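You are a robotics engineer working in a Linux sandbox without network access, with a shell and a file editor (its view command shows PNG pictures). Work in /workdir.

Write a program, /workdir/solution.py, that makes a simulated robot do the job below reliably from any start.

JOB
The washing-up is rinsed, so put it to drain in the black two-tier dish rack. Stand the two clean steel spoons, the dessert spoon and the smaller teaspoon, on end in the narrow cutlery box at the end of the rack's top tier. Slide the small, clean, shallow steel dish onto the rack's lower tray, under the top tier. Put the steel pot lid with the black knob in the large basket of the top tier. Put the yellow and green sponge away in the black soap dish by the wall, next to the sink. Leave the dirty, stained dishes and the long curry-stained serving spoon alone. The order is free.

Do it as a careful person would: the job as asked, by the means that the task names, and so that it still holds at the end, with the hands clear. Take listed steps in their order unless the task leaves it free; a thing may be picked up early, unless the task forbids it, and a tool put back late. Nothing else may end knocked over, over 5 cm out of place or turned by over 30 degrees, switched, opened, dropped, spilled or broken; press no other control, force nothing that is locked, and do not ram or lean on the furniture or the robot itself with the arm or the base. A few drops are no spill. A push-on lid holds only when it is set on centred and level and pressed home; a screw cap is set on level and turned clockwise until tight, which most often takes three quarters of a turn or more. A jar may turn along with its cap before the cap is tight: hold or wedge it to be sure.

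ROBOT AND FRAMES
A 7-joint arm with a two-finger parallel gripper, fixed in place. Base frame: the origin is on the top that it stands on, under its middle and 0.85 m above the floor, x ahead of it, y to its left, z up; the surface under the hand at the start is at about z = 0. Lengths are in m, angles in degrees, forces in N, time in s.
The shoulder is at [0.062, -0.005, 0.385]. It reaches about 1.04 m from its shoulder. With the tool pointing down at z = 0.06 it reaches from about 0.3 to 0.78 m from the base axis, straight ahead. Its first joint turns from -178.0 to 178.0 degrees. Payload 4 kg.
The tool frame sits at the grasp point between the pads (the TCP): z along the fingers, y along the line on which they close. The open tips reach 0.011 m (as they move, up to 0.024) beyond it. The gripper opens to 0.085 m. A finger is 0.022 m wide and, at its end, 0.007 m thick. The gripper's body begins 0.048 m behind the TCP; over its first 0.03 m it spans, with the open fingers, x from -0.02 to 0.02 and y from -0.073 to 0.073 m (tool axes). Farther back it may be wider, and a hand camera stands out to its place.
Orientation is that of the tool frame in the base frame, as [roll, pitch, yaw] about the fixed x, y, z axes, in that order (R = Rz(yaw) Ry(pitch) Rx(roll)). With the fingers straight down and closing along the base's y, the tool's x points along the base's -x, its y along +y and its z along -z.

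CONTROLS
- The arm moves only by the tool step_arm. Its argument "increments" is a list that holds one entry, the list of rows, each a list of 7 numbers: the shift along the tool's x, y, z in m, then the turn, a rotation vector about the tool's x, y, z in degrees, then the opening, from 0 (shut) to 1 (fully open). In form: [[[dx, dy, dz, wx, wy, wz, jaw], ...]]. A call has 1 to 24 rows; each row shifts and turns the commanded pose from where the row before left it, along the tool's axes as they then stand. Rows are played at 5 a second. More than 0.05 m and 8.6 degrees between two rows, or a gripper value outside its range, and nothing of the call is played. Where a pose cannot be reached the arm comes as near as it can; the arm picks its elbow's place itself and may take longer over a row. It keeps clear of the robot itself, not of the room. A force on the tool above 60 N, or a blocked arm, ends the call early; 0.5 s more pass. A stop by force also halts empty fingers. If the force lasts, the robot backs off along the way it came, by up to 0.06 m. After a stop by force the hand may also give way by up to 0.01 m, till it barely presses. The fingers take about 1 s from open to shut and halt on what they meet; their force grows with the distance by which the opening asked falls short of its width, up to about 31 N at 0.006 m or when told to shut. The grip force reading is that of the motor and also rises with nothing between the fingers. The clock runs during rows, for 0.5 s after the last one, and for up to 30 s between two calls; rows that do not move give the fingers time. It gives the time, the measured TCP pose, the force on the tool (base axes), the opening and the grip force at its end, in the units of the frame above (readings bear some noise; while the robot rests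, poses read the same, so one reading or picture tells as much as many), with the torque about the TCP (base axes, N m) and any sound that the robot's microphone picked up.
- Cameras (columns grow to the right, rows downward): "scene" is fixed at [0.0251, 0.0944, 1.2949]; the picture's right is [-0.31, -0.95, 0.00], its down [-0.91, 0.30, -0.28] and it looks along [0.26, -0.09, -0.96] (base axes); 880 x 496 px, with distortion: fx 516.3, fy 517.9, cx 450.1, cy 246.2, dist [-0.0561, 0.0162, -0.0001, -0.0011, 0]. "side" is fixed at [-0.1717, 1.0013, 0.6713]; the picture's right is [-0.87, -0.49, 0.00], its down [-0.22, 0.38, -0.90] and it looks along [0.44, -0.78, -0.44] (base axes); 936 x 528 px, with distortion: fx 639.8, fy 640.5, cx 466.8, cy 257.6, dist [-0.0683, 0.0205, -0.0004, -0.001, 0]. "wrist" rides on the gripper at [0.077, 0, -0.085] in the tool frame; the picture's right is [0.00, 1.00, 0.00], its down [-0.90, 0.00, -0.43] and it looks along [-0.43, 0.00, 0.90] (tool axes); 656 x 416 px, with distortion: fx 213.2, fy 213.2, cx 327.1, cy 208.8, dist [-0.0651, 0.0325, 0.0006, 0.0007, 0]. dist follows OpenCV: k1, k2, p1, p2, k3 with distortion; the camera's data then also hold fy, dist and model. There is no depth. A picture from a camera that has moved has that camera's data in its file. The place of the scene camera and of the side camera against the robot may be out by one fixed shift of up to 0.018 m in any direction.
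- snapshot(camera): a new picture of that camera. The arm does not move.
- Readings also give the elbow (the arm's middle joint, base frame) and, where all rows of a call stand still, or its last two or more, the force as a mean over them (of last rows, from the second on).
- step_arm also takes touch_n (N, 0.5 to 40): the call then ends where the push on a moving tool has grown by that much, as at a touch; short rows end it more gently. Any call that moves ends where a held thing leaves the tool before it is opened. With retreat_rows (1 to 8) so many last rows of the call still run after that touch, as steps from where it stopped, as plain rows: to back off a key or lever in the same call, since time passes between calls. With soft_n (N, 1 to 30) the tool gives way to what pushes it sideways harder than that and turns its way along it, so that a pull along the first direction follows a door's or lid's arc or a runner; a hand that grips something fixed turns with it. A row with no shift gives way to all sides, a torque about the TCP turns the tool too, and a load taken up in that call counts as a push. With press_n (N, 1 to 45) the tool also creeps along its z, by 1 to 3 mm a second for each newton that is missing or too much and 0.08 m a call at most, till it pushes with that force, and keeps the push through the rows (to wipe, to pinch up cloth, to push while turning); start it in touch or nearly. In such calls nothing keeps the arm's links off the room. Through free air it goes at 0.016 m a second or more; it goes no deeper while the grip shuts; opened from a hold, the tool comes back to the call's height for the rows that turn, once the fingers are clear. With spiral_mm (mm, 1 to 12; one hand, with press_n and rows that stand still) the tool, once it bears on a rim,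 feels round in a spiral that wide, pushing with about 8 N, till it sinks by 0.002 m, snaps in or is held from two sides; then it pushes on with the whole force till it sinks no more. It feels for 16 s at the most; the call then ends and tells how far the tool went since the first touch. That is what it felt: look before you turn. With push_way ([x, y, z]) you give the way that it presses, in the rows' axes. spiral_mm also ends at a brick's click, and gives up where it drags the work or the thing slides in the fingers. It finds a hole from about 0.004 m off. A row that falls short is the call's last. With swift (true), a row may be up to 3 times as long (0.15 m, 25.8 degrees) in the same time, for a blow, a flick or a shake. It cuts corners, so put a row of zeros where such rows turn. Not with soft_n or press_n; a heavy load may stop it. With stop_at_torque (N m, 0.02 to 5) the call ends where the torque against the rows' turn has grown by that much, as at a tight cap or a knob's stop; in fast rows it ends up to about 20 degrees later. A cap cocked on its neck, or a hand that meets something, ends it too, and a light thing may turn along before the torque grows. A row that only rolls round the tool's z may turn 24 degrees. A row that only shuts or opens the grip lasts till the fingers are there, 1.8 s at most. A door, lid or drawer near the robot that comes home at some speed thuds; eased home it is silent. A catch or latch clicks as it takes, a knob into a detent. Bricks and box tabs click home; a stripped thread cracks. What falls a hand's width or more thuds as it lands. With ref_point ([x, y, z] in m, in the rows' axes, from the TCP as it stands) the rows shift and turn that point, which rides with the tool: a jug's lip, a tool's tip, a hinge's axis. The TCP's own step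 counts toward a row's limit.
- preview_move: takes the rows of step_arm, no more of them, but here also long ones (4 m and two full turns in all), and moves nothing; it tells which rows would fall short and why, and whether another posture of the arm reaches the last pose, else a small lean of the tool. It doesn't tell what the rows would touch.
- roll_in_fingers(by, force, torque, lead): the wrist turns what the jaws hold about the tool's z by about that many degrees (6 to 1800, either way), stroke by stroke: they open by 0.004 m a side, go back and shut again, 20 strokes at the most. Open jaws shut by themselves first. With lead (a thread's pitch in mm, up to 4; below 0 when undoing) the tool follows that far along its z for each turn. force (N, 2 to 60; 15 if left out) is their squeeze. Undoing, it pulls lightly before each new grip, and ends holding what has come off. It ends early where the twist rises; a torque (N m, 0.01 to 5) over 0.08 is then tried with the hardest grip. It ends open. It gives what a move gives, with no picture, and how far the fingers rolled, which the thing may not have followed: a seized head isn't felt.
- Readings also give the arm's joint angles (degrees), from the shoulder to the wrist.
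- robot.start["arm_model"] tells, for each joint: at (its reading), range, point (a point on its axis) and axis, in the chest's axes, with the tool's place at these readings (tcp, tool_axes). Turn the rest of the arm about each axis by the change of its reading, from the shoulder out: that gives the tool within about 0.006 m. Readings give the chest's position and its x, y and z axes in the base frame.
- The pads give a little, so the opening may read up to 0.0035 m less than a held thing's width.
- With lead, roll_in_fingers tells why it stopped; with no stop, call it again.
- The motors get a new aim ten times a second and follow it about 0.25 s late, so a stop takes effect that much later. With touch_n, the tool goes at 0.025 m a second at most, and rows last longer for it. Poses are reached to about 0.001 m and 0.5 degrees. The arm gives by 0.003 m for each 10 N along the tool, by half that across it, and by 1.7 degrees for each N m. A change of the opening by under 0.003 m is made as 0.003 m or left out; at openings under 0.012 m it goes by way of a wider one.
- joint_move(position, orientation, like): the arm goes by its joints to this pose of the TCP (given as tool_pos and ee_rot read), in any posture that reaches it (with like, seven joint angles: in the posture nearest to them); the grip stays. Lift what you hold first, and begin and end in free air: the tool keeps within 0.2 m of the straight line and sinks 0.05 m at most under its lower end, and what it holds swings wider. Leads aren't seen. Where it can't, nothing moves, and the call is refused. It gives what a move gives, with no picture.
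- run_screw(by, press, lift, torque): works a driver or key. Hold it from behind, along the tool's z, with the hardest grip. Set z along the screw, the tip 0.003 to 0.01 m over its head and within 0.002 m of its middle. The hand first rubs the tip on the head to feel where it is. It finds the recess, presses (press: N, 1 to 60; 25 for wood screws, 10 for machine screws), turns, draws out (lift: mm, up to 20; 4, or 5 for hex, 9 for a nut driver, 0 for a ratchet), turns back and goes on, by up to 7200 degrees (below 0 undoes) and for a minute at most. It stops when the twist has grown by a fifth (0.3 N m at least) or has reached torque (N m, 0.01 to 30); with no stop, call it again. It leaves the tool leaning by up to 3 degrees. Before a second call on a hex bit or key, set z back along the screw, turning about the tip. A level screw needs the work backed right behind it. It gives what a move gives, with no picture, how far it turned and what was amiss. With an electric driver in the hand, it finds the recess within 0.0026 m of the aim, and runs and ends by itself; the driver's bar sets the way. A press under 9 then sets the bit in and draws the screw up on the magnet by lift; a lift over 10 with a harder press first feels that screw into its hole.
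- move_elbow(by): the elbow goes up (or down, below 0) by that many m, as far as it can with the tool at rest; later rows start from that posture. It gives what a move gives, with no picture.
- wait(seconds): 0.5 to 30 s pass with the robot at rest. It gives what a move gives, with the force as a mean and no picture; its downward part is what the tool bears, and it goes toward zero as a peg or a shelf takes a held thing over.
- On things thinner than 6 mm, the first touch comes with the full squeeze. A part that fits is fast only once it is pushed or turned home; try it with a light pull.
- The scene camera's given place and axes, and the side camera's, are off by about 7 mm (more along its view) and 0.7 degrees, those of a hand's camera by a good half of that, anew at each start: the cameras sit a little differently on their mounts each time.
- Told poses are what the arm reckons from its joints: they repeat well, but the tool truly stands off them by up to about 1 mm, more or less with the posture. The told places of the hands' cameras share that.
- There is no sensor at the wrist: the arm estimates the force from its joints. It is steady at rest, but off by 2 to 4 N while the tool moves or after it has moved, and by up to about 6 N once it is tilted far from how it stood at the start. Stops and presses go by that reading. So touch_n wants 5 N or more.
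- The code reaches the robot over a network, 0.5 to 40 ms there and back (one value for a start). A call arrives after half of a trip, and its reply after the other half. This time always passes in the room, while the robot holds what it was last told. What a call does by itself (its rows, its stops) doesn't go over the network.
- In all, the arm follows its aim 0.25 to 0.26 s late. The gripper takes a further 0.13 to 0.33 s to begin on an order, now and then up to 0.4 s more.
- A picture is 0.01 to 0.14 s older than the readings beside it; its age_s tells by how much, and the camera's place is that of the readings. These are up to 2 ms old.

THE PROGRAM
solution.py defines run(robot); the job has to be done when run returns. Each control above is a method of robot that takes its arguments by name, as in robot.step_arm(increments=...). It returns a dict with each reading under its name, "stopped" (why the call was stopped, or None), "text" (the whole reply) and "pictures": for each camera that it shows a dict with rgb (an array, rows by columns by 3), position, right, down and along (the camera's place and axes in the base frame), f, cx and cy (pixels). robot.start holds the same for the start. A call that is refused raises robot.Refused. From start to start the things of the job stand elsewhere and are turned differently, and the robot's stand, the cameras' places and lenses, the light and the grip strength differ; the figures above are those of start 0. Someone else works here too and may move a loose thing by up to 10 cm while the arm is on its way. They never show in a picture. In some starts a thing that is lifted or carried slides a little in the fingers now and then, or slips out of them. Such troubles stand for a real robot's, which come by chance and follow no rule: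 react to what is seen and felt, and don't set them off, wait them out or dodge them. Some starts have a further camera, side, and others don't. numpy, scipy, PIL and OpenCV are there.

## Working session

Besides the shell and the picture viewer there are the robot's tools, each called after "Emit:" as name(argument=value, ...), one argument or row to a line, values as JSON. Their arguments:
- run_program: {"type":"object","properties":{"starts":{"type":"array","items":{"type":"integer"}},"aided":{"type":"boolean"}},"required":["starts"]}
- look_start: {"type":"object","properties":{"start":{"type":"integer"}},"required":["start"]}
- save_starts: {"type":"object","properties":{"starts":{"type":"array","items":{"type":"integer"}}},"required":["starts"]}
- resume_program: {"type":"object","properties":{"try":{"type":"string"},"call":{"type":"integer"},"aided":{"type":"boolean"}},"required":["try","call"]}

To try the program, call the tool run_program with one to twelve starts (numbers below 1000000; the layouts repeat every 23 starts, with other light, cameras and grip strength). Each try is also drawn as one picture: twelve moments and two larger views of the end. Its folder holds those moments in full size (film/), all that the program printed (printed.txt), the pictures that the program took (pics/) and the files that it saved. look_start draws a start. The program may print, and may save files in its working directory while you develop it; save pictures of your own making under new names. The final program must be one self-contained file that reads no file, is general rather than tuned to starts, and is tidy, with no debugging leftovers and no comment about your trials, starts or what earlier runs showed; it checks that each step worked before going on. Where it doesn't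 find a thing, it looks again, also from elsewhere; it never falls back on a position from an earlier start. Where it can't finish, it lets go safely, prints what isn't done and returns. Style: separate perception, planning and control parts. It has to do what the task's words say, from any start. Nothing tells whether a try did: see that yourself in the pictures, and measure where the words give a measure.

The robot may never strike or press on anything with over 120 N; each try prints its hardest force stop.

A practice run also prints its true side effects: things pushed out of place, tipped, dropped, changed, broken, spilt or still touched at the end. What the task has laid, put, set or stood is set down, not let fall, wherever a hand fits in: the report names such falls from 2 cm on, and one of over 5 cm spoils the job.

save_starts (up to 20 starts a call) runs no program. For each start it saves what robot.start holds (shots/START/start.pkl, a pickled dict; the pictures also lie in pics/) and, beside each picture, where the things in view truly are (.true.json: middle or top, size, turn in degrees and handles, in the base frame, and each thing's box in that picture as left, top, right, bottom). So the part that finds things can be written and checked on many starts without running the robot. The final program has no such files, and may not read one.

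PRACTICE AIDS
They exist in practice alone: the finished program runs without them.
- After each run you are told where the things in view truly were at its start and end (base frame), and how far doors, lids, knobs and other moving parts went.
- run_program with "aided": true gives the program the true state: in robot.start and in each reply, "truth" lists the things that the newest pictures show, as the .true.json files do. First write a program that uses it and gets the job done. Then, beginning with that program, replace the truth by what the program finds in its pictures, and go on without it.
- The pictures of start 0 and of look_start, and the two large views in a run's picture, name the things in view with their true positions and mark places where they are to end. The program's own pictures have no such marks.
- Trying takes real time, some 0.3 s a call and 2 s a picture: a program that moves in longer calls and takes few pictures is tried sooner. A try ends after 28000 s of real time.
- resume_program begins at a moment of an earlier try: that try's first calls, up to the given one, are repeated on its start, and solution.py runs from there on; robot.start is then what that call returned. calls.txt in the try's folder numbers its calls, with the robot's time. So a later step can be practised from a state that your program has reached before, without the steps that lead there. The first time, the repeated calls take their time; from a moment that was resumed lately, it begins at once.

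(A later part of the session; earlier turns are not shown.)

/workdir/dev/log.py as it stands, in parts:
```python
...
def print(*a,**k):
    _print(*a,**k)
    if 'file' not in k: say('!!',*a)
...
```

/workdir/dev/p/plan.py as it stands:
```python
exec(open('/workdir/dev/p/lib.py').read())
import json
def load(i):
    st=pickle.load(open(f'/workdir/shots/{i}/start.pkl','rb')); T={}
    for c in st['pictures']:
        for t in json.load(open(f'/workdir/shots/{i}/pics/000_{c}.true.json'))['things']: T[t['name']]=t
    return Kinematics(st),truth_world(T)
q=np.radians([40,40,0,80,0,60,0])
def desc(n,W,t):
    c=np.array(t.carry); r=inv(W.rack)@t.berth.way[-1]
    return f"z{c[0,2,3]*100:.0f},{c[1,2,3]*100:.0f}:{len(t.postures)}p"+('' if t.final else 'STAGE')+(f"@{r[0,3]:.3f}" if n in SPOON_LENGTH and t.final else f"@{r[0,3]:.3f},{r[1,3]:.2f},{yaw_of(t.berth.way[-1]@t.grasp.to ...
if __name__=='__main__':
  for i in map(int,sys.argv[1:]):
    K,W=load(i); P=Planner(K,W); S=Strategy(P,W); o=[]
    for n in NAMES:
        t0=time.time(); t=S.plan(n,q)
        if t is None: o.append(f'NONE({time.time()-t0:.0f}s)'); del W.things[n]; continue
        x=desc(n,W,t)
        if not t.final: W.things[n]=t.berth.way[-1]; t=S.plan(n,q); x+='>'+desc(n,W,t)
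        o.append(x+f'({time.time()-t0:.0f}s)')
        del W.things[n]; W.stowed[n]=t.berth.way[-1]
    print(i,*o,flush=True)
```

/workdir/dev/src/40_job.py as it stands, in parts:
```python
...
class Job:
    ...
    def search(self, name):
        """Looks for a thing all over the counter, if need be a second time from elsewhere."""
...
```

```bash
cd /workdir/dev/src; cat 26_moves.py
```

```text
# Planning: grasps, places and the ways between them -----------------------------------------------

@dataclass
class Grasp:
    """The tool's pose in a thing's frame, the openings before and in the grip, and how awkward it is.
    Grasps of the same kind differ only by a turn that leaves the thing looking the same."""
    tool: np.ndarray
    opening: float
    closed: float
    cost: float
    kind: tuple

    def load(self, name):
        """The spheres that outline the held thing, in the tool frame."""
        spheres = thing_spheres(name)
        return np.c_[place(inv(self.tool), spheres[:, :3]), spheres[:, 3]]


@dataclass
class Berth:
    """The poses that a thing passes on its way to rest, the solids that it may touch there, and the way
    in which the hand leaves once the fingers are clear."""
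    way: list
    rests_on: tuple
    away: np.ndarray
    cost: float = 0.0

    def way_out(self, tool):
        drawn_back = tool @ shift(z=-0.04)
        return [drawn_back, frame(self.away) @ drawn_back]

    def tool_poses(self, grasp):
        """The tool along the way to the thing's rest and out again."""
        poses = [pose @ grasp.tool for pose in self.way]
        return poses + self.way_out(poses[-1])


@dataclass
class Transfer:
    """One move of a thing: the grasp, the tool's poses from above the thing to the berth, all its poses,
    and the postures to begin in. It is final unless the thing is only moved on the counter to be taken anew."""
    grasp: Grasp
    carry: list
    berth: Berth
    way: list
    postures: np.ndarray

    @property
    def final(self):
        return "counter" not in self.berth.rests_on

    @property
    def dragged(self):
        return self.grasp.opening == 0


LIFT = 0.07
OPEN_COUNTER = np.array([0.38, 0.42, 0])
SPOON_GRIP = {TEASPOON: -0.32, SPOON: -0.18}


def pinch(spot, orientation, depth, lowest=None, opening=0.0):
    """The tool's pose with the point that lies `depth` along it at a spot. With `lowest`, the pose is
    lifted or lowered so that the lowest corner of the fingertips is at that height."""
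    tool = shift(*spot) @ orientation @ shift(z=-depth)
    if lowest is not None:
        corners = [(x, y * (opening / 2 + 0.005), fingertip(opening)) for x in (-0.011, 0.011) for y in (-1, 1)]
        tool = raised(tool, lowest - place(tool, corners)[:, 2].min())
    return tool


def grasps(name, pose, final):
    """Ways to take a thing, the best first. More of them will do where it is only moved on the counter."""
    found = []
    if name == LID:
        for heading, tilt in itertools.product(range(0, 360, 30), (0, -15, -30, -45)):
            found.append(Grasp(pinch((0, 0, KNOB_LEVEL), hand(heading, tilt), 0.008), 0.07, 0, -tilt / 10, (tilt,)))
    elif name == DISH:
        for heading, side, tilt in itertools.product(range(0, 360, 20), (-1, 1), (50,) if final else (0, -25)):
            tool = pinch((0, side * 0.042, 0.027), hand(0, tilt, -side * 10), 0.009 if final else 0.006)
            found.append(Grasp(turn(Z, heading) @ raised(tool, 0.002 * final), 0.026, 0, abs(tilt) / 25, (tilt, side)))
    elif name == SPONGE:
        ways = (itertools.product((0, -15, 15, -30), (0,), (0,)) if final else
                itertools.product((0, -15, 15, -30, 30, -45, -60), (0, -12, 12), (0, -15, 15)))
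        for (tilt, bank, skew), end in itertools.product(ways, (0, 180)):
            tool = pinch((0, 0, 0.016), hand(end + skew, tilt, bank), 0.006, 0.002, 0.06)
            cost = abs(tilt) / 30 + abs(bank) / 8 + abs(skew) / 10
            found.append(Grasp(tool, FULL_OPENING, 0.035, cost, (tilt, bank, skew)))
    else:
        ways = (itertools.product((SPOON_GRIP[name],), (180,), (-30, -20, -40)) if final else
                itertools.product((-0.1, 0.05, -0.3), (0, 180), (0, -15, 15, -30, 30, -45, -60)))
        for along, heading, tilt in ways:
            spot = place(inv(footing(name, pose)) @ pose, spoon_point(name, along)) * [1, 1, 0]
            cost = abs(tilt + 28) / 20 if final else abs(tilt) / 20 + 6 * abs(along + 0.1)
            found.append(Grasp(pinch(spot, hand(heading, tilt), 0.02, 0.0003, 0.022), 0.022, 0, cost, (along, heading, tilt)))
    to_thing = inv(pose) @ footing(name, pose)
    return sorted((replace(grasp, tool=to_thing @ grasp.tool) for grasp in found), key=lambda grasp: grasp.cost)


def fingertip_holds(name, pose):
    """Ways to press on a spoon with an edge of the shut fingertips, the best first."""
    found = []
    alongs = (-0.3, 0.33, -0.43, -0.1) if pose[2, 2] > 0 else (0.3, 0.15)
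    for (rank, along), heading, tilt in itertools.product(enumerate(alongs), range(0, 360, 30), (-12, -27, -42, -55)):
        spot = place(pose, spoon_point(name, along) * [1, 1, 0.5 if along > 0.2 else 1])
        tool = shift(*spot) @ hand(heading, tilt) @ shift(0.01, 0, -fingertip(0))
        found.append(Grasp(inv(pose) @ tool, 0, 0, 0.3 * rank - tilt / 30, (along, heading, tilt)))
    return sorted(found, key=lambda grasp: grasp.cost)


def leaning_spoon(name, grasp, rack, x, twist):
    """The way of a spoon into the cutlery box. It stands on the tip of its bowl, square to the end wall,
    and leans on that wall just a little, so that its foot does not slide."""
    def axes(line, side):
        side = unit(side - (side @ line) * line)
        return np.stack([line, side, np.cross(line, side)], 1)

    height, gap = RACK_TOP - TIER_FLOOR, 0.007
    foot = 0.03 if grasp.tool[2, 2] < 0 else 0.035
    tip, shaft = spoon_point(name, 0.5), spoon_point(name, 0.5 - height / SPOON_LENGTH[name])
    standing = frame((x, BOX_END - foot, TIER_FLOOR), axes(unit([0, foot - gap, height]), X)) @ turn(X, twist)
    rest = rack @ standing @ inv(frame(tip, axes(unit(shaft - tip), grasp.tool[:3, 1])))
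    inward = frame(-0.012 * rack[:3, 1]) @ rest
    return [raised(inward, height + 0.03), raised(inward, 0.035), raised(rest, 0.018), rest]


def berths(name, grasp, world):
    """Ways to put a thing where the job wants it, when it is held in a certain grasp."""
    found, rack = [], world.rack
    held_yaw = yaw_of(grasp.tool @ hand())
    if name == LID:
        for heading in range(0, 360, 30):
            rest = rack @ flat(0, BASKET_MIDDLE, heading - held_yaw, RIB_TOP + 0.005)
            found.append(Berth([raised(rest, 0.095), rest], ("ribs",), 0.05 * Z))
    elif name == DISH:
        side = np.sign(grasp.kind[1])
        for depth, y, heading, pitch in itertools.product((-0.068, -0.076), np.arange(-0.15, 0.16, 0.03),
                                                          (55, 40, 25), (0, 4)):
            rest = rack @ flat(depth, y, side * heading, TRAY_FLOOR + 0.0007 * pitch) @ turn(Y, -pitch) @ turn(Z, -held_yaw)
            out = -rack[:3, 0]
            offsets = (0.07 * out + 0.04 * Z, 0.016 * out + 0.024 * Z, 0.002 * out + 0.012 * Z, 0 * Z)
            found.append(Berth([frame(offset) @ rest for offset in offsets], ("tray floor", "tray rim"),
                               0.04 * out + 0.01 * Z, -60 * (depth + 0.068) + pitch / 10))
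    elif name == SPONGE:
        for end, skew in itertools.product((0, 180), (0, -15, 15, -30, 30, 90)):
            rest = world.soap @ SOAP_PAD @ flat(-0.003, 0.005, end + skew - yaw_of(SOAP_PAD))
            found.append(Berth([raised(rest, 0.065), rest], ("soap dish",), 0.04 * Z, abs(skew) / 30))
    else:
        for x, twist in itertools.product(np.arange(-0.096, 0.06, 0.012), (0, 10)):
            cost = 30 * abs(x + (0.096 if name == TEASPOON else 0.036)) + twist / 7
            found.append(Berth(leaning_spoon(name, grasp, rack, x, twist), ("tier floor",), 0.012 * rack[:3, 1], cost))
    return sorted(found, key=lambda berth: berth.cost)


def stages(name, pose):
    """Places on the open counter where a thing can be laid to be taken anew, the handiest first."""
    found, lying = [], inv(footing(name, pose)) @ pose
    yaws = {LID: range(0, 360, 90), DISH: range(0, 360, 90), SPONGE: range(0, 360, 45)}.get(name, (90, 60, 120))
    for x, y, yaw in itertools.product(np.arange(0.26, 0.55, 0.07), np.arange(0.3, 0.55, 0.07), yaws):
        rest = flat(x, y, yaw) @ lying
        cost = 8 * np.linalg.norm(rest[:2, 3] - OPEN_COUNTER[:2]) + (abs(yaw - 90) / 60 if name in SPOON_LENGTH else 0)
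        found.append(Berth([raised(rest, 0.06), rest], ("counter",), 0.035 * Z, cost))
    return sorted(found, key=lambda berth: berth.cost)


def swing_between(a, b):
    """By how many degrees the line on which the fingers close turns about the vertical from a to b."""
    return wrapped(yaw_of(b @ turn(Z, 90)) - yaw_of(a @ turn(Z, 90)))


def carried(lifted, entry, bends, count):
    """The tool's poses (n, count, 4, 4) on ways from one pose to another. Each way is given by a row of
    numbers: whether it swings the long way round, and how it departs from the straight way at two gates
    in its place, in the part of the tilting done and in the part of the swing done."""
    short = swing_between(lifted, entry)
    swing = np.radians(short - 360 * np.sign(short) * (bends[:, :1] > 0.8) * (abs(short) > 80))
    tilt = Rot.from_matrix((inv(turn(Z, short) @ lifted) @ entry)[:3, :3]).as_rotvec()
    t = np.arange(1, count + 1) / count
    tents = np.stack([np.interp(t, np.linspace(0, 1, 4), np.eye(4)[gate]) for gate in (1, 2)], 1)
    aside = tents @ (bends[:, 1:11].reshape(-1, 2, 5) * [0.09, 0.09, 0.06, 0.2, 0.2])
    poses = np.tile(np.eye(4), (len(bends), count, 1, 1))
    poses[..., :3, 3] = lifted[:3, 3] + t[:, None] * (entry - lifted)[:3, 3] + aside[..., :3]
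    poses[..., :3, :3] = (spin(Z, swing * (t + aside[..., 4])) @ lifted[:3, :3]
                          @ spin(unit(tilt), np.linalg.norm(tilt) * (t + aside[..., 3])))
    return poses


class Strategy:
    """Chooses views, grasps and places that the arm can reach without touching anything else."""
    CLOSE_MARGIN = 0.004

    def __init__(self, planner, world):
        self.planner, self.world = planner, world
        self.elbow_play = 3

    def gap(self, poses, spheres, skip=()):
        """The least gap between the room and spheres that ride on the tool through the poses."""
        coarse = self.planner.hand_gap(poses, spheres, skip).min()
        return coarse if coarse < 0 else self.planner.hand_gap(through(poses), spheres, skip).min()

    def is_open(self, start, pose, opening):
        """Whether the hand can go straight from a posture to a pose."""
        poses = [self.planner.kin.pose(start), pose]
        return (self.gap(poses, np.vstack(hand_spheres(opening))) > self.CLOSE_MARGIN
                and len(self.planner.straight(start, poses)[0]) > 0)

    def judge(self, poses, opening, start, skip, pads_skip):
        """The cost of taking the hand through the poses, or None if it cannot be done."""
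        pads, body = hand_spheres(opening)
        gap = self.gap(poses, body, skip)
        if gap > self.CLOSE_MARGIN:
            gap = min(gap, self.gap(poses, pads, skip + pads_skip))
        if gap <= self.CLOSE_MARGIN:
            return None
        costs = self.planner.entries(start, poses)[1]
        return 60 * max(0.015 - gap, 0) + costs[0] + 1 / len(costs) if len(costs) else None

    def viewpoint(self, eye, heading, start, target=None):
        """Postures that put the camera in free air at a point, or near it, with about that heading. It looks
        down, or toward a target. None if there are none."""
        spheres = np.vstack(hand_spheres(FULL_OPENING))
        toward = unit((np.array([0.35, 0.3, 0]) - eye) * [1, 1, 0])
        for by, aside, more in itertools.product((0, 0.03, 0.06, 0.1, 0.15, 0.2), (0, 25, -25, 60, -60, 100, -100), (0, 17, -13)):
            camera = flat(*(eye + by * toward)[:2], heading + aside, eye[2])
            ahead = 0 if target is None else np.degrees(np.arctan2(place(inv(camera), target)[0], eye[2]))
            pose = camera @ hand(0, 0.7 * ahead - 12 + more) @ shift(*-CAMERA_SPOT)
            if self.planner.hand_gap([pose], spheres)[0] > 0.03:
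                postures = self.planner.entries(start, [pose])[0]
                if len(postures) > 2:
                    return postures
        return None

    @staticmethod
    def workable(options, extra_cost, count):
        """Up to so many (cost, index) of the options that will do. Options come cheapest first, and those
        that cost much more than the first one that will do are not tried."""
        found = []
        for index, option in enumerate(options):
            if found and option.cost > options[found[0][1]].cost + (1.5 if len(found) < count else 0.01):
                break
            extra = extra_cost(option)
            if extra is not None:
                found.append((option.cost + extra, index))
        return sorted(found)[:count]

    def pick_cost(self, name, pose, grasp, start):
        grip = pose @ grasp.tool
        return self.judge([raised(grip, LIFT), grip], grasp.opening, start, (name,), ("counter",))

    def berth_cost(self, name, berth, grasp, start):
        poses = berth.tool_poses(grasp)
        margin = 0.03 if "counter" in berth.rests_on else 0.001
        if self.gap(poses[:-2], grasp.load(name), (name, *berth.rests_on)) < margin:
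            return None
        return self.judge(poses, grasp.opening, start, (name,), berth.rests_on)

    def carry_costs(self, name, spheres, postures, ways, ending):
        """What it costs to carry a thing along each of some ways from each of some postures. A good way
        is short and low, stays clear of the room and leaves the joints some play."""
        kin, q, cost = self.planner.kin, postures, 0
        for pose in [*ways[:, 1::2].transpose(1, 0, 2, 3), *ending]:
            moved, miss = kin.follow(q, pose, steps=1)
            spare, jump = np.minimum(kin.slack(moved), moved[:, 5]), np.abs(moved - q).max(1)
            cost = cost + 0.3 * jump + 3 * np.maximum(jump - 0.25, 0) + 20 * np.maximum(miss - 0.01, 0)
            cost += np.clip(1 - spare / 0.2, 0, 4) ** 2 / 2 + np.clip(1 - self.planner.arm_gap(moved) / 0.02, 0, 4) ** 2 / 2
            q = moved
        gaps = self.planner.hand_gap(ways.reshape(-1, 4, 4), spheres, (name,)).reshape(len(q), -1)
        crowding = np.clip(1 - gaps / 0.04, 0, 4) ** 2
        cost += crowding.sum(1) + 8 * crowding.max(1) + 800 * np.clip(0.02 - gaps.min(1), 0, 0.02)
        turns = np.linalg.norm(np.diff(ways[..., :3, :3], axis=1), axis=(2, 3))
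        steps = np.maximum(np.linalg.norm(np.diff(ways[..., :3, 3], axis=1), axis=2), 0.17 * turns)
        return cost + ((1 + 10 * ways[:, 1:, 2, 3]) * steps).sum(1)

    def connect(self, name, pose, grasp, berth, start):
        """A transfer with this grasp and berth, or None if no way between them is found."""
        grip, ending = pose @ grasp.tool, berth.tool_poses(grasp)
        lifted, spheres = raised(grip, LIFT), np.vstack([*hand_spheres(grasp.opening), grasp.load(name)])
        postures = self.planner.straight(self.planner.kin.postures(lifted), [lifted, grip])[0]

        def costs(bends):
            chosen = np.clip((0.5 + 0.25 * bends[:, 11]) * len(postures), 0, len(postures) - 1).astype(int)
            return self.carry_costs(name, spheres[::2], postures[chosen], carried(lifted, ending[0], bends, 42),
                                    through(ending, 0.06, 12))

        carry = list(carried(lifted, ending[0], least(costs, 12, rounds=10, count=90)[None], 3)[0])
        gaps = self.planner.hand_gap(through([lifted, *carry]), spheres, (name,))
        if gaps.min() < min(0.01, gaps[0] - 0.001, gaps[-1] - 0.001):
            return None
        way = [lifted, grip, lifted, *carry, *ending]
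        postures, _ = self.planner.entries(start, way)
        return Transfer(grasp, carry, berth, way, postures) if len(postures) > 1 else None

    def transfers(self, name, pose, start, final):
        """Transfers of a thing to its place or else to the open counter, the best first."""
        options = grasps(name, pose, final)
        pairs, open_berths = [], {}
        for cost, index in self.workable(options, lambda grasp: self.pick_cost(name, pose, grasp, start), 8):
            grasp = options[index]
            places = berths(name, grasp, self.world) if final else stages(name, pose)
            kind = grasp.kind if final else index
            if kind not in open_berths:
                open_berths[kind] = self.workable(places, lambda b: self.berth_cost(name, b, grasp, start), 6 if final else 2)
            for extra, berth in ((extra, places[i]) for extra, i in open_berths[kind]):
                swing = swing_between(pose @ grasp.tool, berth.way[0] @ grasp.tool)
                pairs.append((cost + extra + abs(swing) / 120, grasp, berth))
        for _, grasp, berth in sorted(pairs, key=lambda pair: pair[0])[:8]:
            transfer = self.connect(name, pose, grasp, berth, start)
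            if transfer is not None:
                yield transfer

    def drags(self, name, pose, start):
        """Transfers that draw a spoon toward the open counter under the fingertips, for where no grasp fits."""
        holds = fingertip_holds(name, pose)
        body = thing_spheres(name)
        room = min(self.gap([pose], body, (name, "counter")) - 0.002, 0.01)
        toward = unit(OPEN_COUNTER - pose[:3, 3] * [1, 1, 0])
        for _, index in self.workable(holds, lambda hold: self.pick_cost(name, pose, hold, start), 8):
            for length, veer in itertools.product((0.1, 0.06), (0, 30, -30, 60, -60, 85, -85)):
                berth = Berth([frame(length * place(turn(Z, veer), toward)) @ pose], ("counter",), 0.03 * Z)
                grip, end = pose @ holds[index].tool, berth.way[-1] @ holds[index].tool
                way = [raised(grip, LIFT), grip, end, raised(end, 0.04)]
                if (self.gap([pose, *berth.way], body, (name, "counter")) > room
                        and self.judge(way, 0, start, (name,), ("counter",)) is not None):
                    yield Transfer(holds[index], way[2:], berth, way, self.planner.entries(start, way)[0])

    def options(self, name, pose, start):
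        """Transfers to the thing's place, and then those to a spot on the counter from which it goes there well."""
        yield from self.transfers(name, pose, start, final=True)
        for transfer in itertools.islice(self.transfers(name, pose, start, final=False), 3):
            onward = self.transfers(name, transfer.berth.way[-1], start, final=True)
            if any(self.is_easy(name, step) for step in onward):
                yield transfer

    def is_easy(self, name, transfer):
        """Whether a transfer leaves the elbow enough play, and does not swing a spoon far round high up."""
        swings = name in SPOON_LENGTH and transfer.final and abs(swing_between(transfer.way[0], transfer.carry[-1])) > 110
        return len(transfer.postures) >= self.elbow_play and not swings

    def plan(self, name, start):
        """The next transfer for a thing, or None if there is none."""
        pose, awkward = self.world.things[name], None
        for transfer in self.options(name, pose, start):
            if self.is_easy(name, transfer):
                return transfer
            awkward = awkward or transfer
        if awkward is None and name in SPOON_LENGTH:
            return next(self.drags(name, pose, start), None)
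        return awkward
```

```bash
cd /workdir/dev/src; cat 30_arm.py 40_job.py; cat ../log.py ../rep.py ../ed.py
```

```text
# Control: the arm ---------------------------------------------------------------------------------

class Trouble(Exception):
    """A step did not go as planned."""


class Arm:
    """Moves the robot, and keeps track of its readings and of the poses that it was told to take."""

    def __init__(self, robot, planner):
        self.robot, self.planner = robot, planner
        self.opening = FULL_OPENING
        self.note(robot.start)
        self.trail = [self.pose]

    def note(self, reply):
        self.pose = frame(reply["tool_pos"], Rot.from_euler("xyz", reply["ee_rot"], degrees=True).as_matrix())
        self.joints = np.radians(reply["joint angles"])
        self.width = reply["grip_width"]
        self.stopped = reply.get("stopped") or ""
        if "blocked" in self.stopped or "passed its limit" in self.stopped:
            self.planner.keep_wider()

    def holds(self):
        """Whether something keeps the fingers from shutting as far as they are told to."""
        return self.width > self.opening + 0.0005 and "left the tool" not in self.stopped

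    def view(self):
        return View(self.robot.snapshot(camera="wrist")["pictures"]["wrist"], self.pose, self.width)

    def play(self, poses, **options):
        """Takes the tool through closely spaced poses in one call. Returns False if the call ended early."""
        steps = [inv(a) @ b for a, b in zip([self.trail[-1], *poses], poses)]
        rows = [[*step[:3, 3], *Rot.from_matrix(step[:3, :3]).as_rotvec(degrees=True), self.opening / FULL_OPENING]
                for step in steps]
        self.note(self.robot.step_arm(increments=[np.array(rows).tolist()], **options))
        if self.stopped:
            passed = np.argmin([np.abs(pose - self.pose)[:3].max() for pose in poses])
            poses = [*poses[:passed], self.pose]
        self.trail += poses
        return not self.stopped

    def glide(self, *poses, step=0.03, degrees=7.0, touch=None):
        """Moves straight through the poses. Returns False if a touch or anything else ended it early."""
        way = through([self.trail[-1], *poses], step, degrees)[1:]
        options = {"touch_n": touch} if touch else {}
        return all(self.play(way[first:first + 24], **options) for first in range(0, len(way), 24))

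    def feel_down(self, pose, above, below, by_way_of=()):
        """Goes to some way above a pose, and from there slowly down till it touches or is some way below it."""
        if self.glide(*by_way_of, raised(pose, above), touch=6):
            self.glide(raised(pose, -below), step=0.0015, touch=5)

    def retrace(self, enough=lambda pose: False):
        """Goes back the way that the tool has come since it last travelled, or until it is far enough."""
        back = [pose for pose in self.trail[::-1]]
        count = next((i for i, pose in enumerate(back) if enough(pose)), len(back) - 1)
        earlier = self.trail[:len(back) - count]
        if count and not self.glide(*back[1:count + 1]):
            return False
        self.trail = earlier
        return True

    def set_opening(self, opening, rows=1):
        if opening != self.opening:
            self.opening = opening
            self.play([self.trail[-1]] * rows)

    def travel(self, goals):
        """Takes the empty hand through free air to one of some postures, the first if it can."""
        for seed, goal in zip(range(6), itertools.cycle(goals[:3])):
            way = self.planner.route(self.joints, goal, self.width, seed)
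            try:
                for q in way or ():
                    self.swing(q)
            except self.robot.Refused:
                continue
            if way:
                return
        raise Trouble("no free way was found for the arm")

    def swing(self, q):
        """Goes straight in joint space, in parts short enough for the tool not to stray or sink."""
        kin = self.planner.kin
        tcp = kin.forward(np.linspace(self.joints, q, 11))[0][:, 7]
        stray = np.linalg.norm(tcp - np.linspace(tcp[0], tcp[-1], 11), axis=1).max()
        if stray > 0.1 or tcp[:, 2].min() < min(tcp[0, 2], tcp[-1, 2]) - 0.03:
            self.swing((self.joints + q) / 2)
        pose = kin.pose(q)
        self.note(self.robot.joint_move(
            position=pose[:3, 3].tolist(), like=np.degrees(q).tolist(),
            orientation=Rot.from_matrix(pose[:3, :3]).as_euler("xyz", degrees=True).tolist()))
        self.trail = [self.pose if self.stopped else pose]
        if self.stopped:
            raise Trouble(self.stopped)


# Control: the job ---------------------------------------------------------------------------------

# Where the camera goes to look down on the furniture and on the open counter: x, y, z and heading.
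FURNITURE_VIEWS = [(0.6, -0.16, 0.6, 180), (0.55, 0.02, 0.55, -110), (0.2, -0.24, 0.42, -150), (0.08, -0.25, 0.42, -150)]
COUNTER_VIEWS = [(0.3, 0.26, 0.3, -100), (0.46, 0.27, 0.3, -130), (0.65, 0.28, 0.3, 180), (0.66, 0.5, 0.3, -150),
                 (0.5, 0.46, 0.3, 160), (0.52, 0.66, 0.3, -140), (0.31, 0.62, 0.3, 180), (0.17, 0.43, 0.3, -170)]
# Between which openings the fingers stand in a good grip. A spoon that is gripped edge-on is thinner.
GRIP_WIDTH = {LID: (0.015, 0.045), DISH: (0.0005, 0.015), SPONGE: (0.0355, 0.06),
              TEASPOON: (0.0045, 0.015), SPOON: (0.0055, 0.015)}
ORDER = (LID, DISH, SPONGE, SPOON, TEASPOON)


class Job:
    """Looks round, and then puts the things away one by one, checking each step."""
    ATTEMPTS = 16

    def __init__(self, robot):
        self.world = World()
        self.planner = Planner(Kinematics(robot.start), self.world)
        self.strategy = Strategy(self.planner, self.world)
        self.eye = Eye(self.world)
        self.arm = Arm(robot, self.planner)
        self.left = dict.fromkeys(ORDER, "it was not got to")
        self.doubted = None

    def run(self):
        try:
            self.survey()
            for name in ORDER * 2:
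                if name in self.left:
                    self.put_away(name)
            self.go_to_view((0.4, 0.25, 0.5), 180)
        except Trouble as trouble:
            print(f"Stopped: {trouble}.")
        for name, reason in self.left.items():
            print(f"Not done: the {name}, because {reason}.")
        if not self.left:
            print("Everything is put away.")

    # Looking

    def go_to_view(self, eye, heading, target=None):
        """Takes the camera to about a point. Returns False if it cannot get there."""
        postures = self.strategy.viewpoint(np.array(eye), heading, self.arm.joints, target)
        if postures is None:
            return False
        self.arm.travel(postures)
        self.arm.set_opening(FULL_OPENING)
        return True

    def look_from(self, stations, target=None):
        """Views from those of the stations (x, y, z, heading) that can be reached."""
        views = []
        for *eye, heading in stations:
            try:
                if self.go_to_view(eye, heading, target):
                    views.append(self.arm.view())
            except Trouble as trouble:
                print(f"A view is left out: {trouble}.")
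        if len(views) < 2:
            raise Trouble("the camera cannot be taken where it is needed")
        return views

    def survey(self):
        """Calibrates the camera, and finds the furniture, the things and what else is in the way."""
        views = self.look_from(FURNITURE_VIEWS + COUNTER_VIEWS)
        self.eye.calibrate(views)
        self.eye.find_furniture(views)
        if self.world.rack is None or self.world.soap is None:
            more = self.look_from(np.add(FURNITURE_VIEWS, (-0.04, 0.07, 0.03, 40)))
            self.eye.study(more)
            self.eye.find_furniture(more)
        for name in ORDER:
            self.eye.find_thing(name, views)
        self.eye.find_clutter(views)

    def search(self, name):
        """Looks for a thing all over the counter, if need be a second time from elsewhere."""
        for aside in ((0, 0, 0, 0), (0.04, -0.07, -0.04, 35)):
            views = self.look_from(np.add(COUNTER_VIEWS, aside))
            self.eye.study(views)
            if self.eye.find_thing(name, views):
                return True
        return False

    def look_closely(self, name):
        """Looks for a thing, and for its neighbours, from three sides of where it was last seen."""
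        last = self.world.things[name]
        heading = np.degrees(np.arctan2(-last[1, 3], -last[0, 3]))
        eyes = place(flat(*last[:2, 3], yaw_of(last)), [(0, 0.085, 0.2), (0.03, 0, 0.21), (0, -0.085, 0.2)])
        views = self.look_from([(*eye, heading) for eye in eyes], last[:3, 3])
        self.eye.study(views)
        for other, pose in list(self.world.things.items()):
            if other != name and np.linalg.norm((pose - last)[:2, 3]) < 0.2:
                self.eye.find_thing(other, views, near=pose)
        if not self.eye.find_thing(name, views, near=last):
            del self.world.things[name]

    def locate(self, name):
        """Finds out exactly where a thing lies now. Returns False if it is nowhere on the counter."""
        for _ in range(5):
            if name not in self.world.things and not self.search(name):
                return False
            last = self.world.things[name]
            self.look_closely(name)
            if name in self.world.things and np.linalg.norm((self.world.things[name] - last)[:2, 3]) < 0.04:
                return True
        return name in self.world.things

    def confirm(self, name, pose):
        """Checks that a picture shows a thing at its pose, unless an earlier doubt about that pose proved idle."""
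        if self.doubted is not None and np.abs(self.doubted - pose)[:2, 3].max() < 0.003:
            return
        if not self.eye.lies_at(name, self.arm.view(), pose):
            self.doubted = pose
            raise Trouble("it is not seen where it should be")

    # Handling

    def put_away(self, name):
        """Puts a thing in its place, trying anew after each trouble."""
        if (self.world.soap if name == SPONGE else self.world.rack) is None:
            self.left[name] = "its place was not found"
            return
        for _ in range(self.ATTEMPTS):
            try:
                if not self.locate(name):
                    if name not in self.world.stowed:
                        self.left[name] = "it was not found"
                    return
                transfer = self.strategy.plan(name, self.arm.joints)
                if transfer is None:
                    self.left[name] = "the hand cannot get at it"
                    return
                self.move(name, transfer)
                if transfer.final:
                    self.check_place(name)
                    del self.left[name]
                    return
            except Trouble as trouble:
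                print(f"Trouble with the {name}: {trouble}.")
                self.left[name] = str(trouble)

    def check_place(self, name):
        """Checks that a thing is seen in its place, if need be from a little way off."""
        here = self.arm.trail[-1]
        for back, side, up in ((0, 0, 0), (0.02, 0, 0.045), (0.03, 0.04, 0.02), (0.03, -0.04, 0.02)):
            pose = raised(here @ shift(0, side, -back), up)
            if back and not (self.strategy.is_open(self.arm.joints, pose, self.arm.opening) and self.arm.glide(pose)):
                continue
            if self.strategy.is_open(self.arm.joints, pose, FULL_OPENING):
                self.arm.set_opening(FULL_OPENING)
            if self.eye.in_place(name, self.arm.view()):
                return
        raise Trouble("it is not seen in its place")

    def move(self, name, transfer):
        """Carries out a transfer. Whatever happens, the hand is empty and in free air afterwards."""
        pose, grasp = self.world.things[name], transfer.grasp
        self.arm.set_opening(grasp.opening)
        self.arm.travel(transfer.postures)
        if not len(self.planner.straight(self.arm.joints, transfer.way, slack=0.01)[0]):
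            self.strategy.elbow_play = min(len(transfer.postures) + 1, 5)
            raise Trouble("the arm did not take the planned posture")
        self.confirm(name, pose)
        try:
            if transfer.dragged:
                return self.drag(name, pose, transfer)
            if transfer.final and name in SPOON_LENGTH and pose[2, 2] > 0:
                self.press_flat(pose @ grasp.tool)
            self.take(name, pose, grasp)
            self.require(name, self.arm.glide(*transfer.carry))
            self.set_down(name, transfer)
        except Trouble:
            self.back_out(name, pose, grasp)
            raise

    def require(self, name, went_well=True):
        """Checks that the thing is well in the hand and that a motion went to its end."""
        narrowest, widest = GRIP_WIDTH[name]
        if not self.arm.holds():
            self.world.things[name] = flat(*self.arm.pose[:2, 3])
            raise Trouble("it is not in the hand")
        if not narrowest < self.arm.width < widest:
            raise Trouble("it is badly gripped")
        if not went_well:
            raise Trouble("something is in its way")

    def drag(self, name, pose, transfer):
        """Presses on a spoon with the shut fingers and draws it along the counter."""
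        arm, grip = self.arm, pose @ transfer.grasp.tool
        arm.feel_down(grip, 0.016, 0.01)
        if not arm.stopped or arm.pose[2, 3] > grip[2, 3] + 0.014:
            raise Trouble("the fingers did not come down on it")
        end, clear = transfer.carry
        pressed = raised(arm.trail[-1], -0.0012)
        if not arm.glide(pressed, raised(end, (pressed - grip)[2, 3]), step=0.005, touch=20):
            raise Trouble("something is in its way")
        self.world.things[name] = transfer.berth.way[-1]
        arm.glide(clear)

    def press_flat(self, grip):
        """Presses on a spoon's handle with the shut fingers, so that it does not lie rolled to one side."""
        self.arm.set_opening(0)
        self.arm.feel_down(grip, 0.012, 0.001)
        self.arm.glide(raised(grip, 0.015))

    def take(self, name, pose, grasp):
        """Goes down to a thing, grips it and lifts it. A spoon is gripped with the fingertips on the counter."""
        arm, grip = self.arm, pose @ grasp.tool
        arm.set_opening(grasp.opening)
        if name in SPOON_LENGTH:
            arm.feel_down(grip, 0.006, 0.005)
        else:
            arm.glide(grip, touch=6)
        if arm.pose[2, 3] > grip[2, 3] + 0.005:
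            raise Trouble("the fingers met something above it")
        if name != DISH:
            self.confirm(name, pose)
        if name in SPOON_LENGTH:
            arm.glide(raised(arm.trail[-1], -0.001))
        arm.set_opening(grasp.closed, rows=2)
        self.require(name)
        self.require(name, arm.glide(raised(grip, LIFT), step=0.015))

    def set_down(self, name, transfer):
        """Lowers the thing till it touches, lets go and draws the hand back."""
        arm, berth, grasp = self.arm, transfer.berth, transfer.grasp
        *approach, rest = (pose @ grasp.tool for pose in berth.way)
        # The light teaspoon would spring from the fingers if it were pressed onto the floor of the box.
        arm.feel_down(rest, 0.012, -0.002 if transfer.final and name == TEASPOON else 0.01, by_way_of=approach[1:])
        self.require(name, np.linalg.norm((arm.pose - rest)[:3, 3]) < 0.02)
        if arm.stopped:
            arm.glide(raised(arm.pose, 0.001))
        arm.set_opening(grasp.opening, rows=5)
        del self.world.things[name]
        (self.world.stowed if transfer.final else self.world.things)[name] = berth.way[-1]
        if not arm.glide(*berth.way_out(arm.trail[-1]), step=0.012):
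            raise Trouble("the hand met something on its way out")

    def back_out(self, name, pose, grasp):
        """After trouble, lays a held thing back where it was taken from, and brings the hand into free air."""
        arm, spheres = self.arm, np.vstack(hand_spheres(grasp.opening))
        grip = pose @ grasp.tool
        if arm.opening == grasp.closed and arm.holds() and np.abs(arm.pose - grip).max() > 0.02:
            arm.retrace(lambda tool: np.abs(tool - raised(grip, LIFT)).max() < 0.003)
            if arm.holds():
                arm.trail = arm.trail[-1:]
                arm.glide(raised(arm.pose, grip[2, 3] + 0.002 - arm.pose[2, 3]), touch=5)
        arm.set_opening(grasp.opening, rows=3)
        arm.retrace(lambda tool: self.planner.hand_gap([tool], spheres)[0] > 0.035)


def run(robot):
    Job(robot).run()


# ---- dev logging (never used for control) ----
import time as _t
LOG=open('log.txt','w'); TR={}; SHOTS=[]; T0=_t.process_time(); NOW=[0]; TAG=['']
def say(*a): print(f'[{NOW[0]:.0f}]',*a,file=LOG,flush=True)
_print=print
def print(*a,**k):
    _print(*a,**k)
    if 'file' not in k: say('!!',*a)
def upd(o):
    NOW[0]=o.get('time',NOW[0])
    for t in o.get('truth') or []: TR[t['name']]=dict(t,at=NOW[0])
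def tru(n,tool=None):
    t=TR.get(NAMES[n])
    if not t: return ''
    return f"true {t['centre']} yaw {t.get('yaw')} tilt {t.get('tilt')}"+('' if tool is None else f" inhand {np.round(place(inv(tool),t['centre'])*1000).astype(int)}")+(' OLD' if t['at']<NOW[0] else '')
def wrap(cls,name,after=None,before=None):
    f=getattr(cls,name)
    def g(self,*a,**k):
        if before: before(self,*a,**k)
        r=f(self,*a,**k)
        if after: after(self,r,*a,**k)
        return r
    setattr(cls,name,g)
def _note(s,r,o):
    upd(o); s.reply=o
    if o.get('stopped') or o.get('sound'): say('   stop:',(o.get('stopped') or '')[:70],o.get('sound') or '',o['tool_pos'],o['wrist_force'],'w',o['grip_width'])
wrap(Arm,'note',_note)
def _view(s):
    o=s.robot.snapshot(camera='wrist'); upd(o)
    SHOTS.append(dict(pic=o['pictures']['wrist'],tag=TAG[0],cam='wrist',pose=s.pose.copy(),truth=o.get('truth'),w=s.width))
    return View(o['pictures']['wrist'],s.pose,s.width)
Arm.view=_view
_sw=Arm.swing
def _swing(s,q):
    try: _sw(s,q)
    except s.robot.Refused as e: say('REFUSED',str(e)[:90],np.degrees(s.joints).round(),np.degrees(q).round()); raise
    if np.abs(s.joints-q).max()>.12: say('   posture off',np.degrees(s.joints-q).round(),np.degrees(q).round())
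Arm.swing=_swing
def _ft(s,r,n,views,near=None):
    p=s.world.things.get(n); t=TR.get(NAMES[n]); e=''
    if r and t: e=f"err {np.round((p[:2,3]-t['centre'][:2])*1000,1)}"+(f" {wrapped(yaw_of(p)-t['yaw']):.1f} tilt {t.get('tilt')}" if n not in (LID,DISH) and t.get('yaw') is not None else '')
    say('  find',n,len(views),f'#{len(SHOTS)}',(f"{p[:2,3].round(3)} {yaw_of(p):.0f} up {p[2,1]:.1f},{p[2,2]:.1f} lik {LIK.get(n)} "+e) if r else f'NOT FOUND lik {LIK.get(n)} '+tru(n))
wrap(Eye,'find_thing',_ft)
LIK={}; _sg=sightings
def sightings(n,*a):
    r=_sg(n,*a); LIK[n]=sorted([round(float(x[1]),2) for x in r])[::-1][:2]; return r
wrap(Eye,'find_furniture',lambda s,r,v:say('furniture',round(s.world.back,3),round(s.world.right,3),*[None if p is None else (p[:2,3].round(3),round(float(yaw_of(p)),1)) for p in (s.world.rack,s.world.soap)],LIK,s.counter.correction.round(4)))
wrap(Eye,'find_clutter',lambda s,r,v:say('clutter',[(*c.pose[:2,3].round(2).tolist(),round(float(c.radius),2)) for c in s.world.clutter]))
_cl=climb; LAST=[0]
def climb(*a,**k):
    r=_cl(*a,**k); LAST[0]=r[1]; return r
wrap(Eye,'lies_at',lambda s,r,n,v,p,play=.002:say('  lies_at',n,f'#{len(SHOTS)-1}',r,round(float(LAST[0]),2),tru(n)))
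wrap(Eye,'in_place',lambda s,r,n,v:say('  in_place',n,f'#{len(SHOTS)-1}',r,round(float(LAST[0]),2),'want',s.world.stowed[n][:3,3].round(3),tru(n)))
def _pl(s,t,n,q):
    if t is None: say('PLAN',n,'NONE'); return
    r=inv(s.world.rack)@t.berth.way[-1] if t.final else t.berth.way[-1]
    say('PLAN',n,'final' if t.final else 'DRAG' if t.dragged else 'STAGE',t.grasp.kind,'head',round(yaw_of(t.way[0]@hand())),'->',round(yaw_of(t.way[-1]@hand())),'berth',r[:2,3].round(3),len(t.postures),'p',np.degrees(t.postures[0]).round(),f'cpu {_t.process_time()-T0:.0f}')
wrap(Strategy,'plan',_pl)
def _tag(x):
    def f(s,*a,**k): TAG[0]=x+' '+(a[0] if a and isinstance(a[0],str) else '')
    return f
for _n in ('survey','search','look_closely','move','take','check_place'): wrap(Job,_n,before=_tag(_n))
wrap(Job,'take',lambda s,r,n,p,g:say('  lifted',n,'w',s.arm.width,tru(n,s.arm.pose),'nominal',np.round(inv(g.tool)[:3,3]*1000).astype(int)))
wrap(Job,'set_down',lambda s,r,n,t:say('  down',n,tru(n)),lambda s,n,t:say('  above',n,'w',s.arm.width,tru(n,s.arm.pose)))
wrap(Job,'press_flat',lambda s,r,g:say('  pressed',PRESS[0],'->',tilts(s.arm.view())),lambda s,g:PRESS.__setitem__(0,tilts(0)))
PRESS=[0]
def tilts(_): return [(TR[NAMES[n]].get('tilt'),TR[NAMES[n]]['centre'][:2]) for n in SPOON_LENGTH if NAMES[n] in TR and TR[NAMES[n]]['at']>=NOW[0]-.3]
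wrap(Job,'drag',lambda s,r,n,p,t:(s.arm.view(),say('  dragged',n,'want',t.berth.way[-1][:2,3],tru(n))))
wrap(Job,'back_out',lambda s,r,n,*a:say('  backed out',s.arm.pose[:3,3],tru(n)))
def _so(s,o,rows=1):
    if rows==5: say('  release at',s.pose[:3,3],'F',s.reply['wrist_force'],'w',s.width)
wrap(Arm,'set_opening',before=_so)
def run(robot):
    try: Job(robot).run()
    finally:
        say('end cpu',round(_t.process_time()-T0),'pics',len(SHOTS)); pickle.dump(SHOTS,open('shots.pkl','wb'))
"""rep.py RUN : compact report"""
import sys,glob,re
for d in sorted(glob.glob(f'/workdir/runs/{sys.argv[1]}_start*'),key=lambda s:int(s.split('start')[1])):
    L=open(d+'/log.txt').read().splitlines(); print('==',d.split('/')[-1],L[-1])
    for l in L:
        k=False
        if '!!' in l and 'Everything' not in l or 'REFUSED' in l or 'DRAG' in l or 'dragged' in l or 'NONE' in l or ('NOT FOUND' in l) or 'False' in l and ('in_place' in l or 'lies_at' in l): k=True
        if 'stop:' in l and 'changed by as much' not in l: k=True
        m=re.search(r'err \[\s*(\S+)\s+(\S+?)\s*\]( (\S+) tilt)?',l)
        if m and (max(abs(float(m[1])),abs(float(m[2])))>3.5 or m[4] and 'sponge' not in l and abs(float(m[4]))>2.5): k=True
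        if 'backed out' in l or 'pressed' in l and re.search(r'->.*\(([7-9]|[12]\d),',l): k=True
        if 'NOT FOUND' in l and ' 3 #' in l and 'lik []' in l or 'not in the hand' in l: k=False
        if k: print('  ',re.sub(r'\s+',' ',l).replace('stopped in row','row').replace('the commanded pose is','').replace('Trouble with the ','').replace('the held thing left the tool;','LEFT')[:170])
    print('   placed:',*[re.sub(r'.*in_place (.*) #\d+ (\w)\w+ (\S+).*tilt (\w+).*',r'\1 \2\3 t\4;',l) for l in L if 'in_place' in l], 'stages',sum('STAGE' in l for l in L))
def sub(f,a,b):
    p='/workdir/dev/src/'+f if f[0].isdigit() else '/workdir/dev/'+f; s=open(p).read(); assert s.count(a)==1,(f,a,s.count(a)); open(p,'w').write(s.replace(a,b))
def cut(f,a,b,new):
    "replace from the start of a up to the start of b (None: end of file)"
    p='/workdir/dev/src/'+f if f[0].isdigit() else '/workdir/dev/'+f; s=open(p).read(); assert s.count(a)==1,(f,a,s.count(a)); i=s.index(a); j=len(s) if b is None else s.index(b,i+1); open(p,'w').write(s[:i]+new+s[j:])
```

```bash
cd /workdir; grep -h "find .*spoon" runs/02[5-8]_*/log.txt | grep -v "NOT FOUND" | python3 -c "
import sys,re
import collections
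d=collections.defaultdict(list)
for l in sys.stdin:
    m=re.search(r'find (.*spoon) (\d+) #.*lik \[(.*?)\] (err \[\s*(\S+)\s+(\S+?)\s*\])?',l)
    if not m or not m[3]: continue
    lk=[float(x) for x in m[3].split(',')]
    e=max(abs(float(m[5])),abs(float(m[6]))) if m[4] else -1
    d[m[1],m[2],'ok' if 0<=e<6 else 'bad' if e>0 else '?'].append(lk[0])
for k in sorted(d): print(k,len(d[k]),sorted(d[k])[:10],max(d[k]))
"; cat dev/p/mc.py; cat dev/p/dg8.py dev/p/why.py; cat dev/devlib.py | head -40
```

```text
('dessert spoon', '12', 'ok') 15 [0.89, 0.9, 0.93, 0.95, 0.95, 0.96, 0.97, 0.98, 1.0, 1.0] 1.08
('dessert spoon', '3', 'ok') 73 [0.82, 0.83, 0.83, 0.84, 0.87, 0.87, 0.88, 0.91, 0.92, 0.92] 1.22
('teaspoon', '12', 'ok') 14 [0.92, 0.94, 0.98, 1.0, 1.0, 1.0, 1.0, 1.01, 1.01, 1.02] 1.1
('teaspoon', '2', 'bad') 1 [0.66] 0.66
('teaspoon', '3', 'bad') 10 [0.65, 0.66, 0.67, 0.67, 0.68, 0.69, 0.69, 0.7, 1.06, 1.08] 1.08
('teaspoon', '3', 'ok') 82 [0.87, 0.89, 0.91, 0.92, 0.93, 0.93, 0.94, 0.94, 0.94, 0.95] 1.17
('teaspoon', '8', 'bad') 6 [0.72, 0.72, 0.73, 0.73, 0.73, 0.73] 0.73
exec(open('/workdir/dev/p/plan.py').read().split("if __name__")[0])
# mc.py mode seed count
mode=sys.argv[1]; rng=np.random.default_rng(int(sys.argv[2]))
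def kind(t): return 'NONE' if t is None else ('final' if t.final else 'drag' if t.dragged else 'stage')+str(len(t.postures))
for it in range(int(sys.argv[3])):
    i=int(rng.integers(23)); K,W=load(i); P=Planner(K,W); S=Strategy(P,W)
    order=[LID,DISH,SPONGE,SPOON,TEASPOON]
    n=[SPOON,TEASPOON][rng.integers(2)] if mode in 'se' else order[int(mode)]
    for m in order[:order.index(n)]:
        del W.things[m]
        if m==SPOON: g=grasps(m,flat(.4,.44,90),True)[0]; W.stowed[m]=leaning_spoon(m,g,W.rack,-.036,0)[-1]
    p0=W.things.pop(n)
    while True:
        if mode=='s': pose=flat(rng.uniform(.15,W.back),rng.uniform(W.rack[1,3]+.25,.68),rng.uniform(0,360))
        elif mode=='e': pose=flat(rng.uniform(.35,W.back),W.rack[1,3]+rng.uniform(.255,.36),rng.uniform(0,360))
        else: a=rng.uniform(0,7); r=rng.uniform(.05,.1); pose=shift(r*np.cos(a),r*np.sin(a))@p0@turn(Z,rng.uniform(-25,25))
        if mode in 'se' and rng.random()<.3: pose=pose@SPOON_FLIP[n]
        sp=thing_spheres(n)
        if P.hand_gap([pose],sp,('counter',))[0]>(0.002 if mode in 'se' else .01) and pose[0,3]>.12+W.back-.802: break
    W.things[n]=pose; o=[]; t0=time.time()
    for k in range(4):
        t=S.plan(n,q); o.append(kind(t))
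        if t is None or not t.dragged: break
        W.things[n]=t.berth.way[-1]
    print(i,n[:4],pose[:2,3].round(3),round(yaw_of(pose)),'flip' if pose[2,2]<0 else '',*o,f'{time.time()-t0:.0f}s',flush=True)
exec(open('/workdir/dev/p/plan.py').read().split("if __name__")[0])
K,W=load(int(sys.argv[1])); P=Planner(K,W); S=Strategy(P,W)
order=[LID,DISH,SPONGE,SPOON,TEASPOON]; n=order[int(sys.argv[2])]
for m in order[:order.index(n)]: del W.things[m]
print(W.back,W.right,W.rack[:2,3],W.things[n][:2,3],round(yaw_of(W.things[n])))
if len(sys.argv)>3: W.things[n]=flat(*map(float,sys.argv[3:6]))
exec(open('/workdir/dev/p/why.py').read())
t=S.plan(n,q); print(t and (t.final,len(t.postures)))
import collections
def why(q,poses):
    out=[]
    for q0 in q:
        last=q0[None]; seq=through(poses,.04,8); r='ok'
        for i,p in enumerate(seq):
            m,miss=K.follow(last,p); sl=np.minimum(m-K.limits[:,0],K.limits[:,1]-m)[0]
            if miss[0]>.002: r='miss'
            elif sl.min()<P.LIMIT_SLACK: r=f'q{sl.argmin()+1}'
            elif m[0,5]<P.LIMIT_SLACK: r='flip'
            elif P.arm_gap(m)[0]<-.005: r='gap'
            elif abs(m-last).max()>.45: r='jump'
            if r!='ok': r+=f'@{i}/{len(seq)}'; break
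            last=m
        out.append(r)
    return dict(collections.Counter(out).most_common(4))
def connect(self,name,pose,grasp,berth,start):
    grip, ending = pose @ grasp.tool, berth.tool_poses(grasp)
    lifted, spheres = raised(grip, LIFT), np.vstack([*hand_spheres(grasp.opening), grasp.load(name)])
    old=least; rec={}
    def l2(c,*a,**k):
        r=old(c,*a,**k); rec['c']=c(r[None])[0]; rec['r']=r; return r
    globals()['least']=l2; t=C0(self,name,pose,grasp,berth,start); globals()['least']=old
    carry=list(carried(lifted,ending[0],rec['r'][None],3)[0]); w=through([lifted,*carry]); gaps=P.hand_gap(w,spheres,(name,))
    print(' ',grasp.kind,round(yaw_of(grip@hand())),'->',round(yaw_of(ending[0]@hand())),ending[0][:2,3].round(2),'cost',rec['c'].round(1),'long' if rec['r'][0]>.8 else '','gap',gaps.min().round(3),f'{gaps.argmin()}/{len(w)}',f'OK {len(t.postures)}' if t else why(K.postures(lifted),[lifted,*carry,*ending]),flush=True)
    return t
C0=Strategy.connect; Strategy.connect=connect


import pickle
np.set_printoptions(precision=4,suppress=True,linewidth=170)
NAMES={LID:'pot lid',DISH:'steel chutney dish',SPONGE:'sponge',TEASPOON:'teaspoon',SPOON:'spoon'}
def truth_pose(T,n):
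    t=T[NAMES[n]]; y=t.get('yaw')
    if y is None:
        k=np.array(t['corners']);e=max([k[1]-k[0],k[2]-k[1]],key=lambda v:np.hypot(*v[:2]));y=np.degrees(np.arctan2(e[1],e[0]))
    return flat(*t['centre'][:2],0 if n in(LID,DISH) else y)
def truth_world(T,W=None):
    W=W or World()
    tray=T['dish rack lower tray']['top']; soap=T['black soap dish']; sx,sy=(soap['top'][:2] if 'top' in soap else np.add(soap['centre'][:2],(0.008,-0.001)))
    room=flat(sx-0.055,sy+0.284); W.rack=flat(*tray[:2]); W.soap=flat(sx-0.008,sy+0.001); W.back=0.802+room[0,3]; W.right=-0.403+room[1,3]
    W.clutter=[drum('dirty',place(room,(.418,.735,0)),.052,0,.045),drum('dirty',place(room,(.618,.8,0)),.125,0,.045)]
    for n in NAMES:
        if NAMES[n] in T and n not in W.stowed and T[NAMES[n]]['centre'][2]<0.035: W.things[n]=truth_pose(T,n)
    return W
def tb(g):
    R=(g.tool@hand())[:3,:3]; e=Rot.from_matrix(R).as_euler('ZXY',degrees=True); return tuple(int(round(v)) for v in (e[0],-e[2],e[1]))
```

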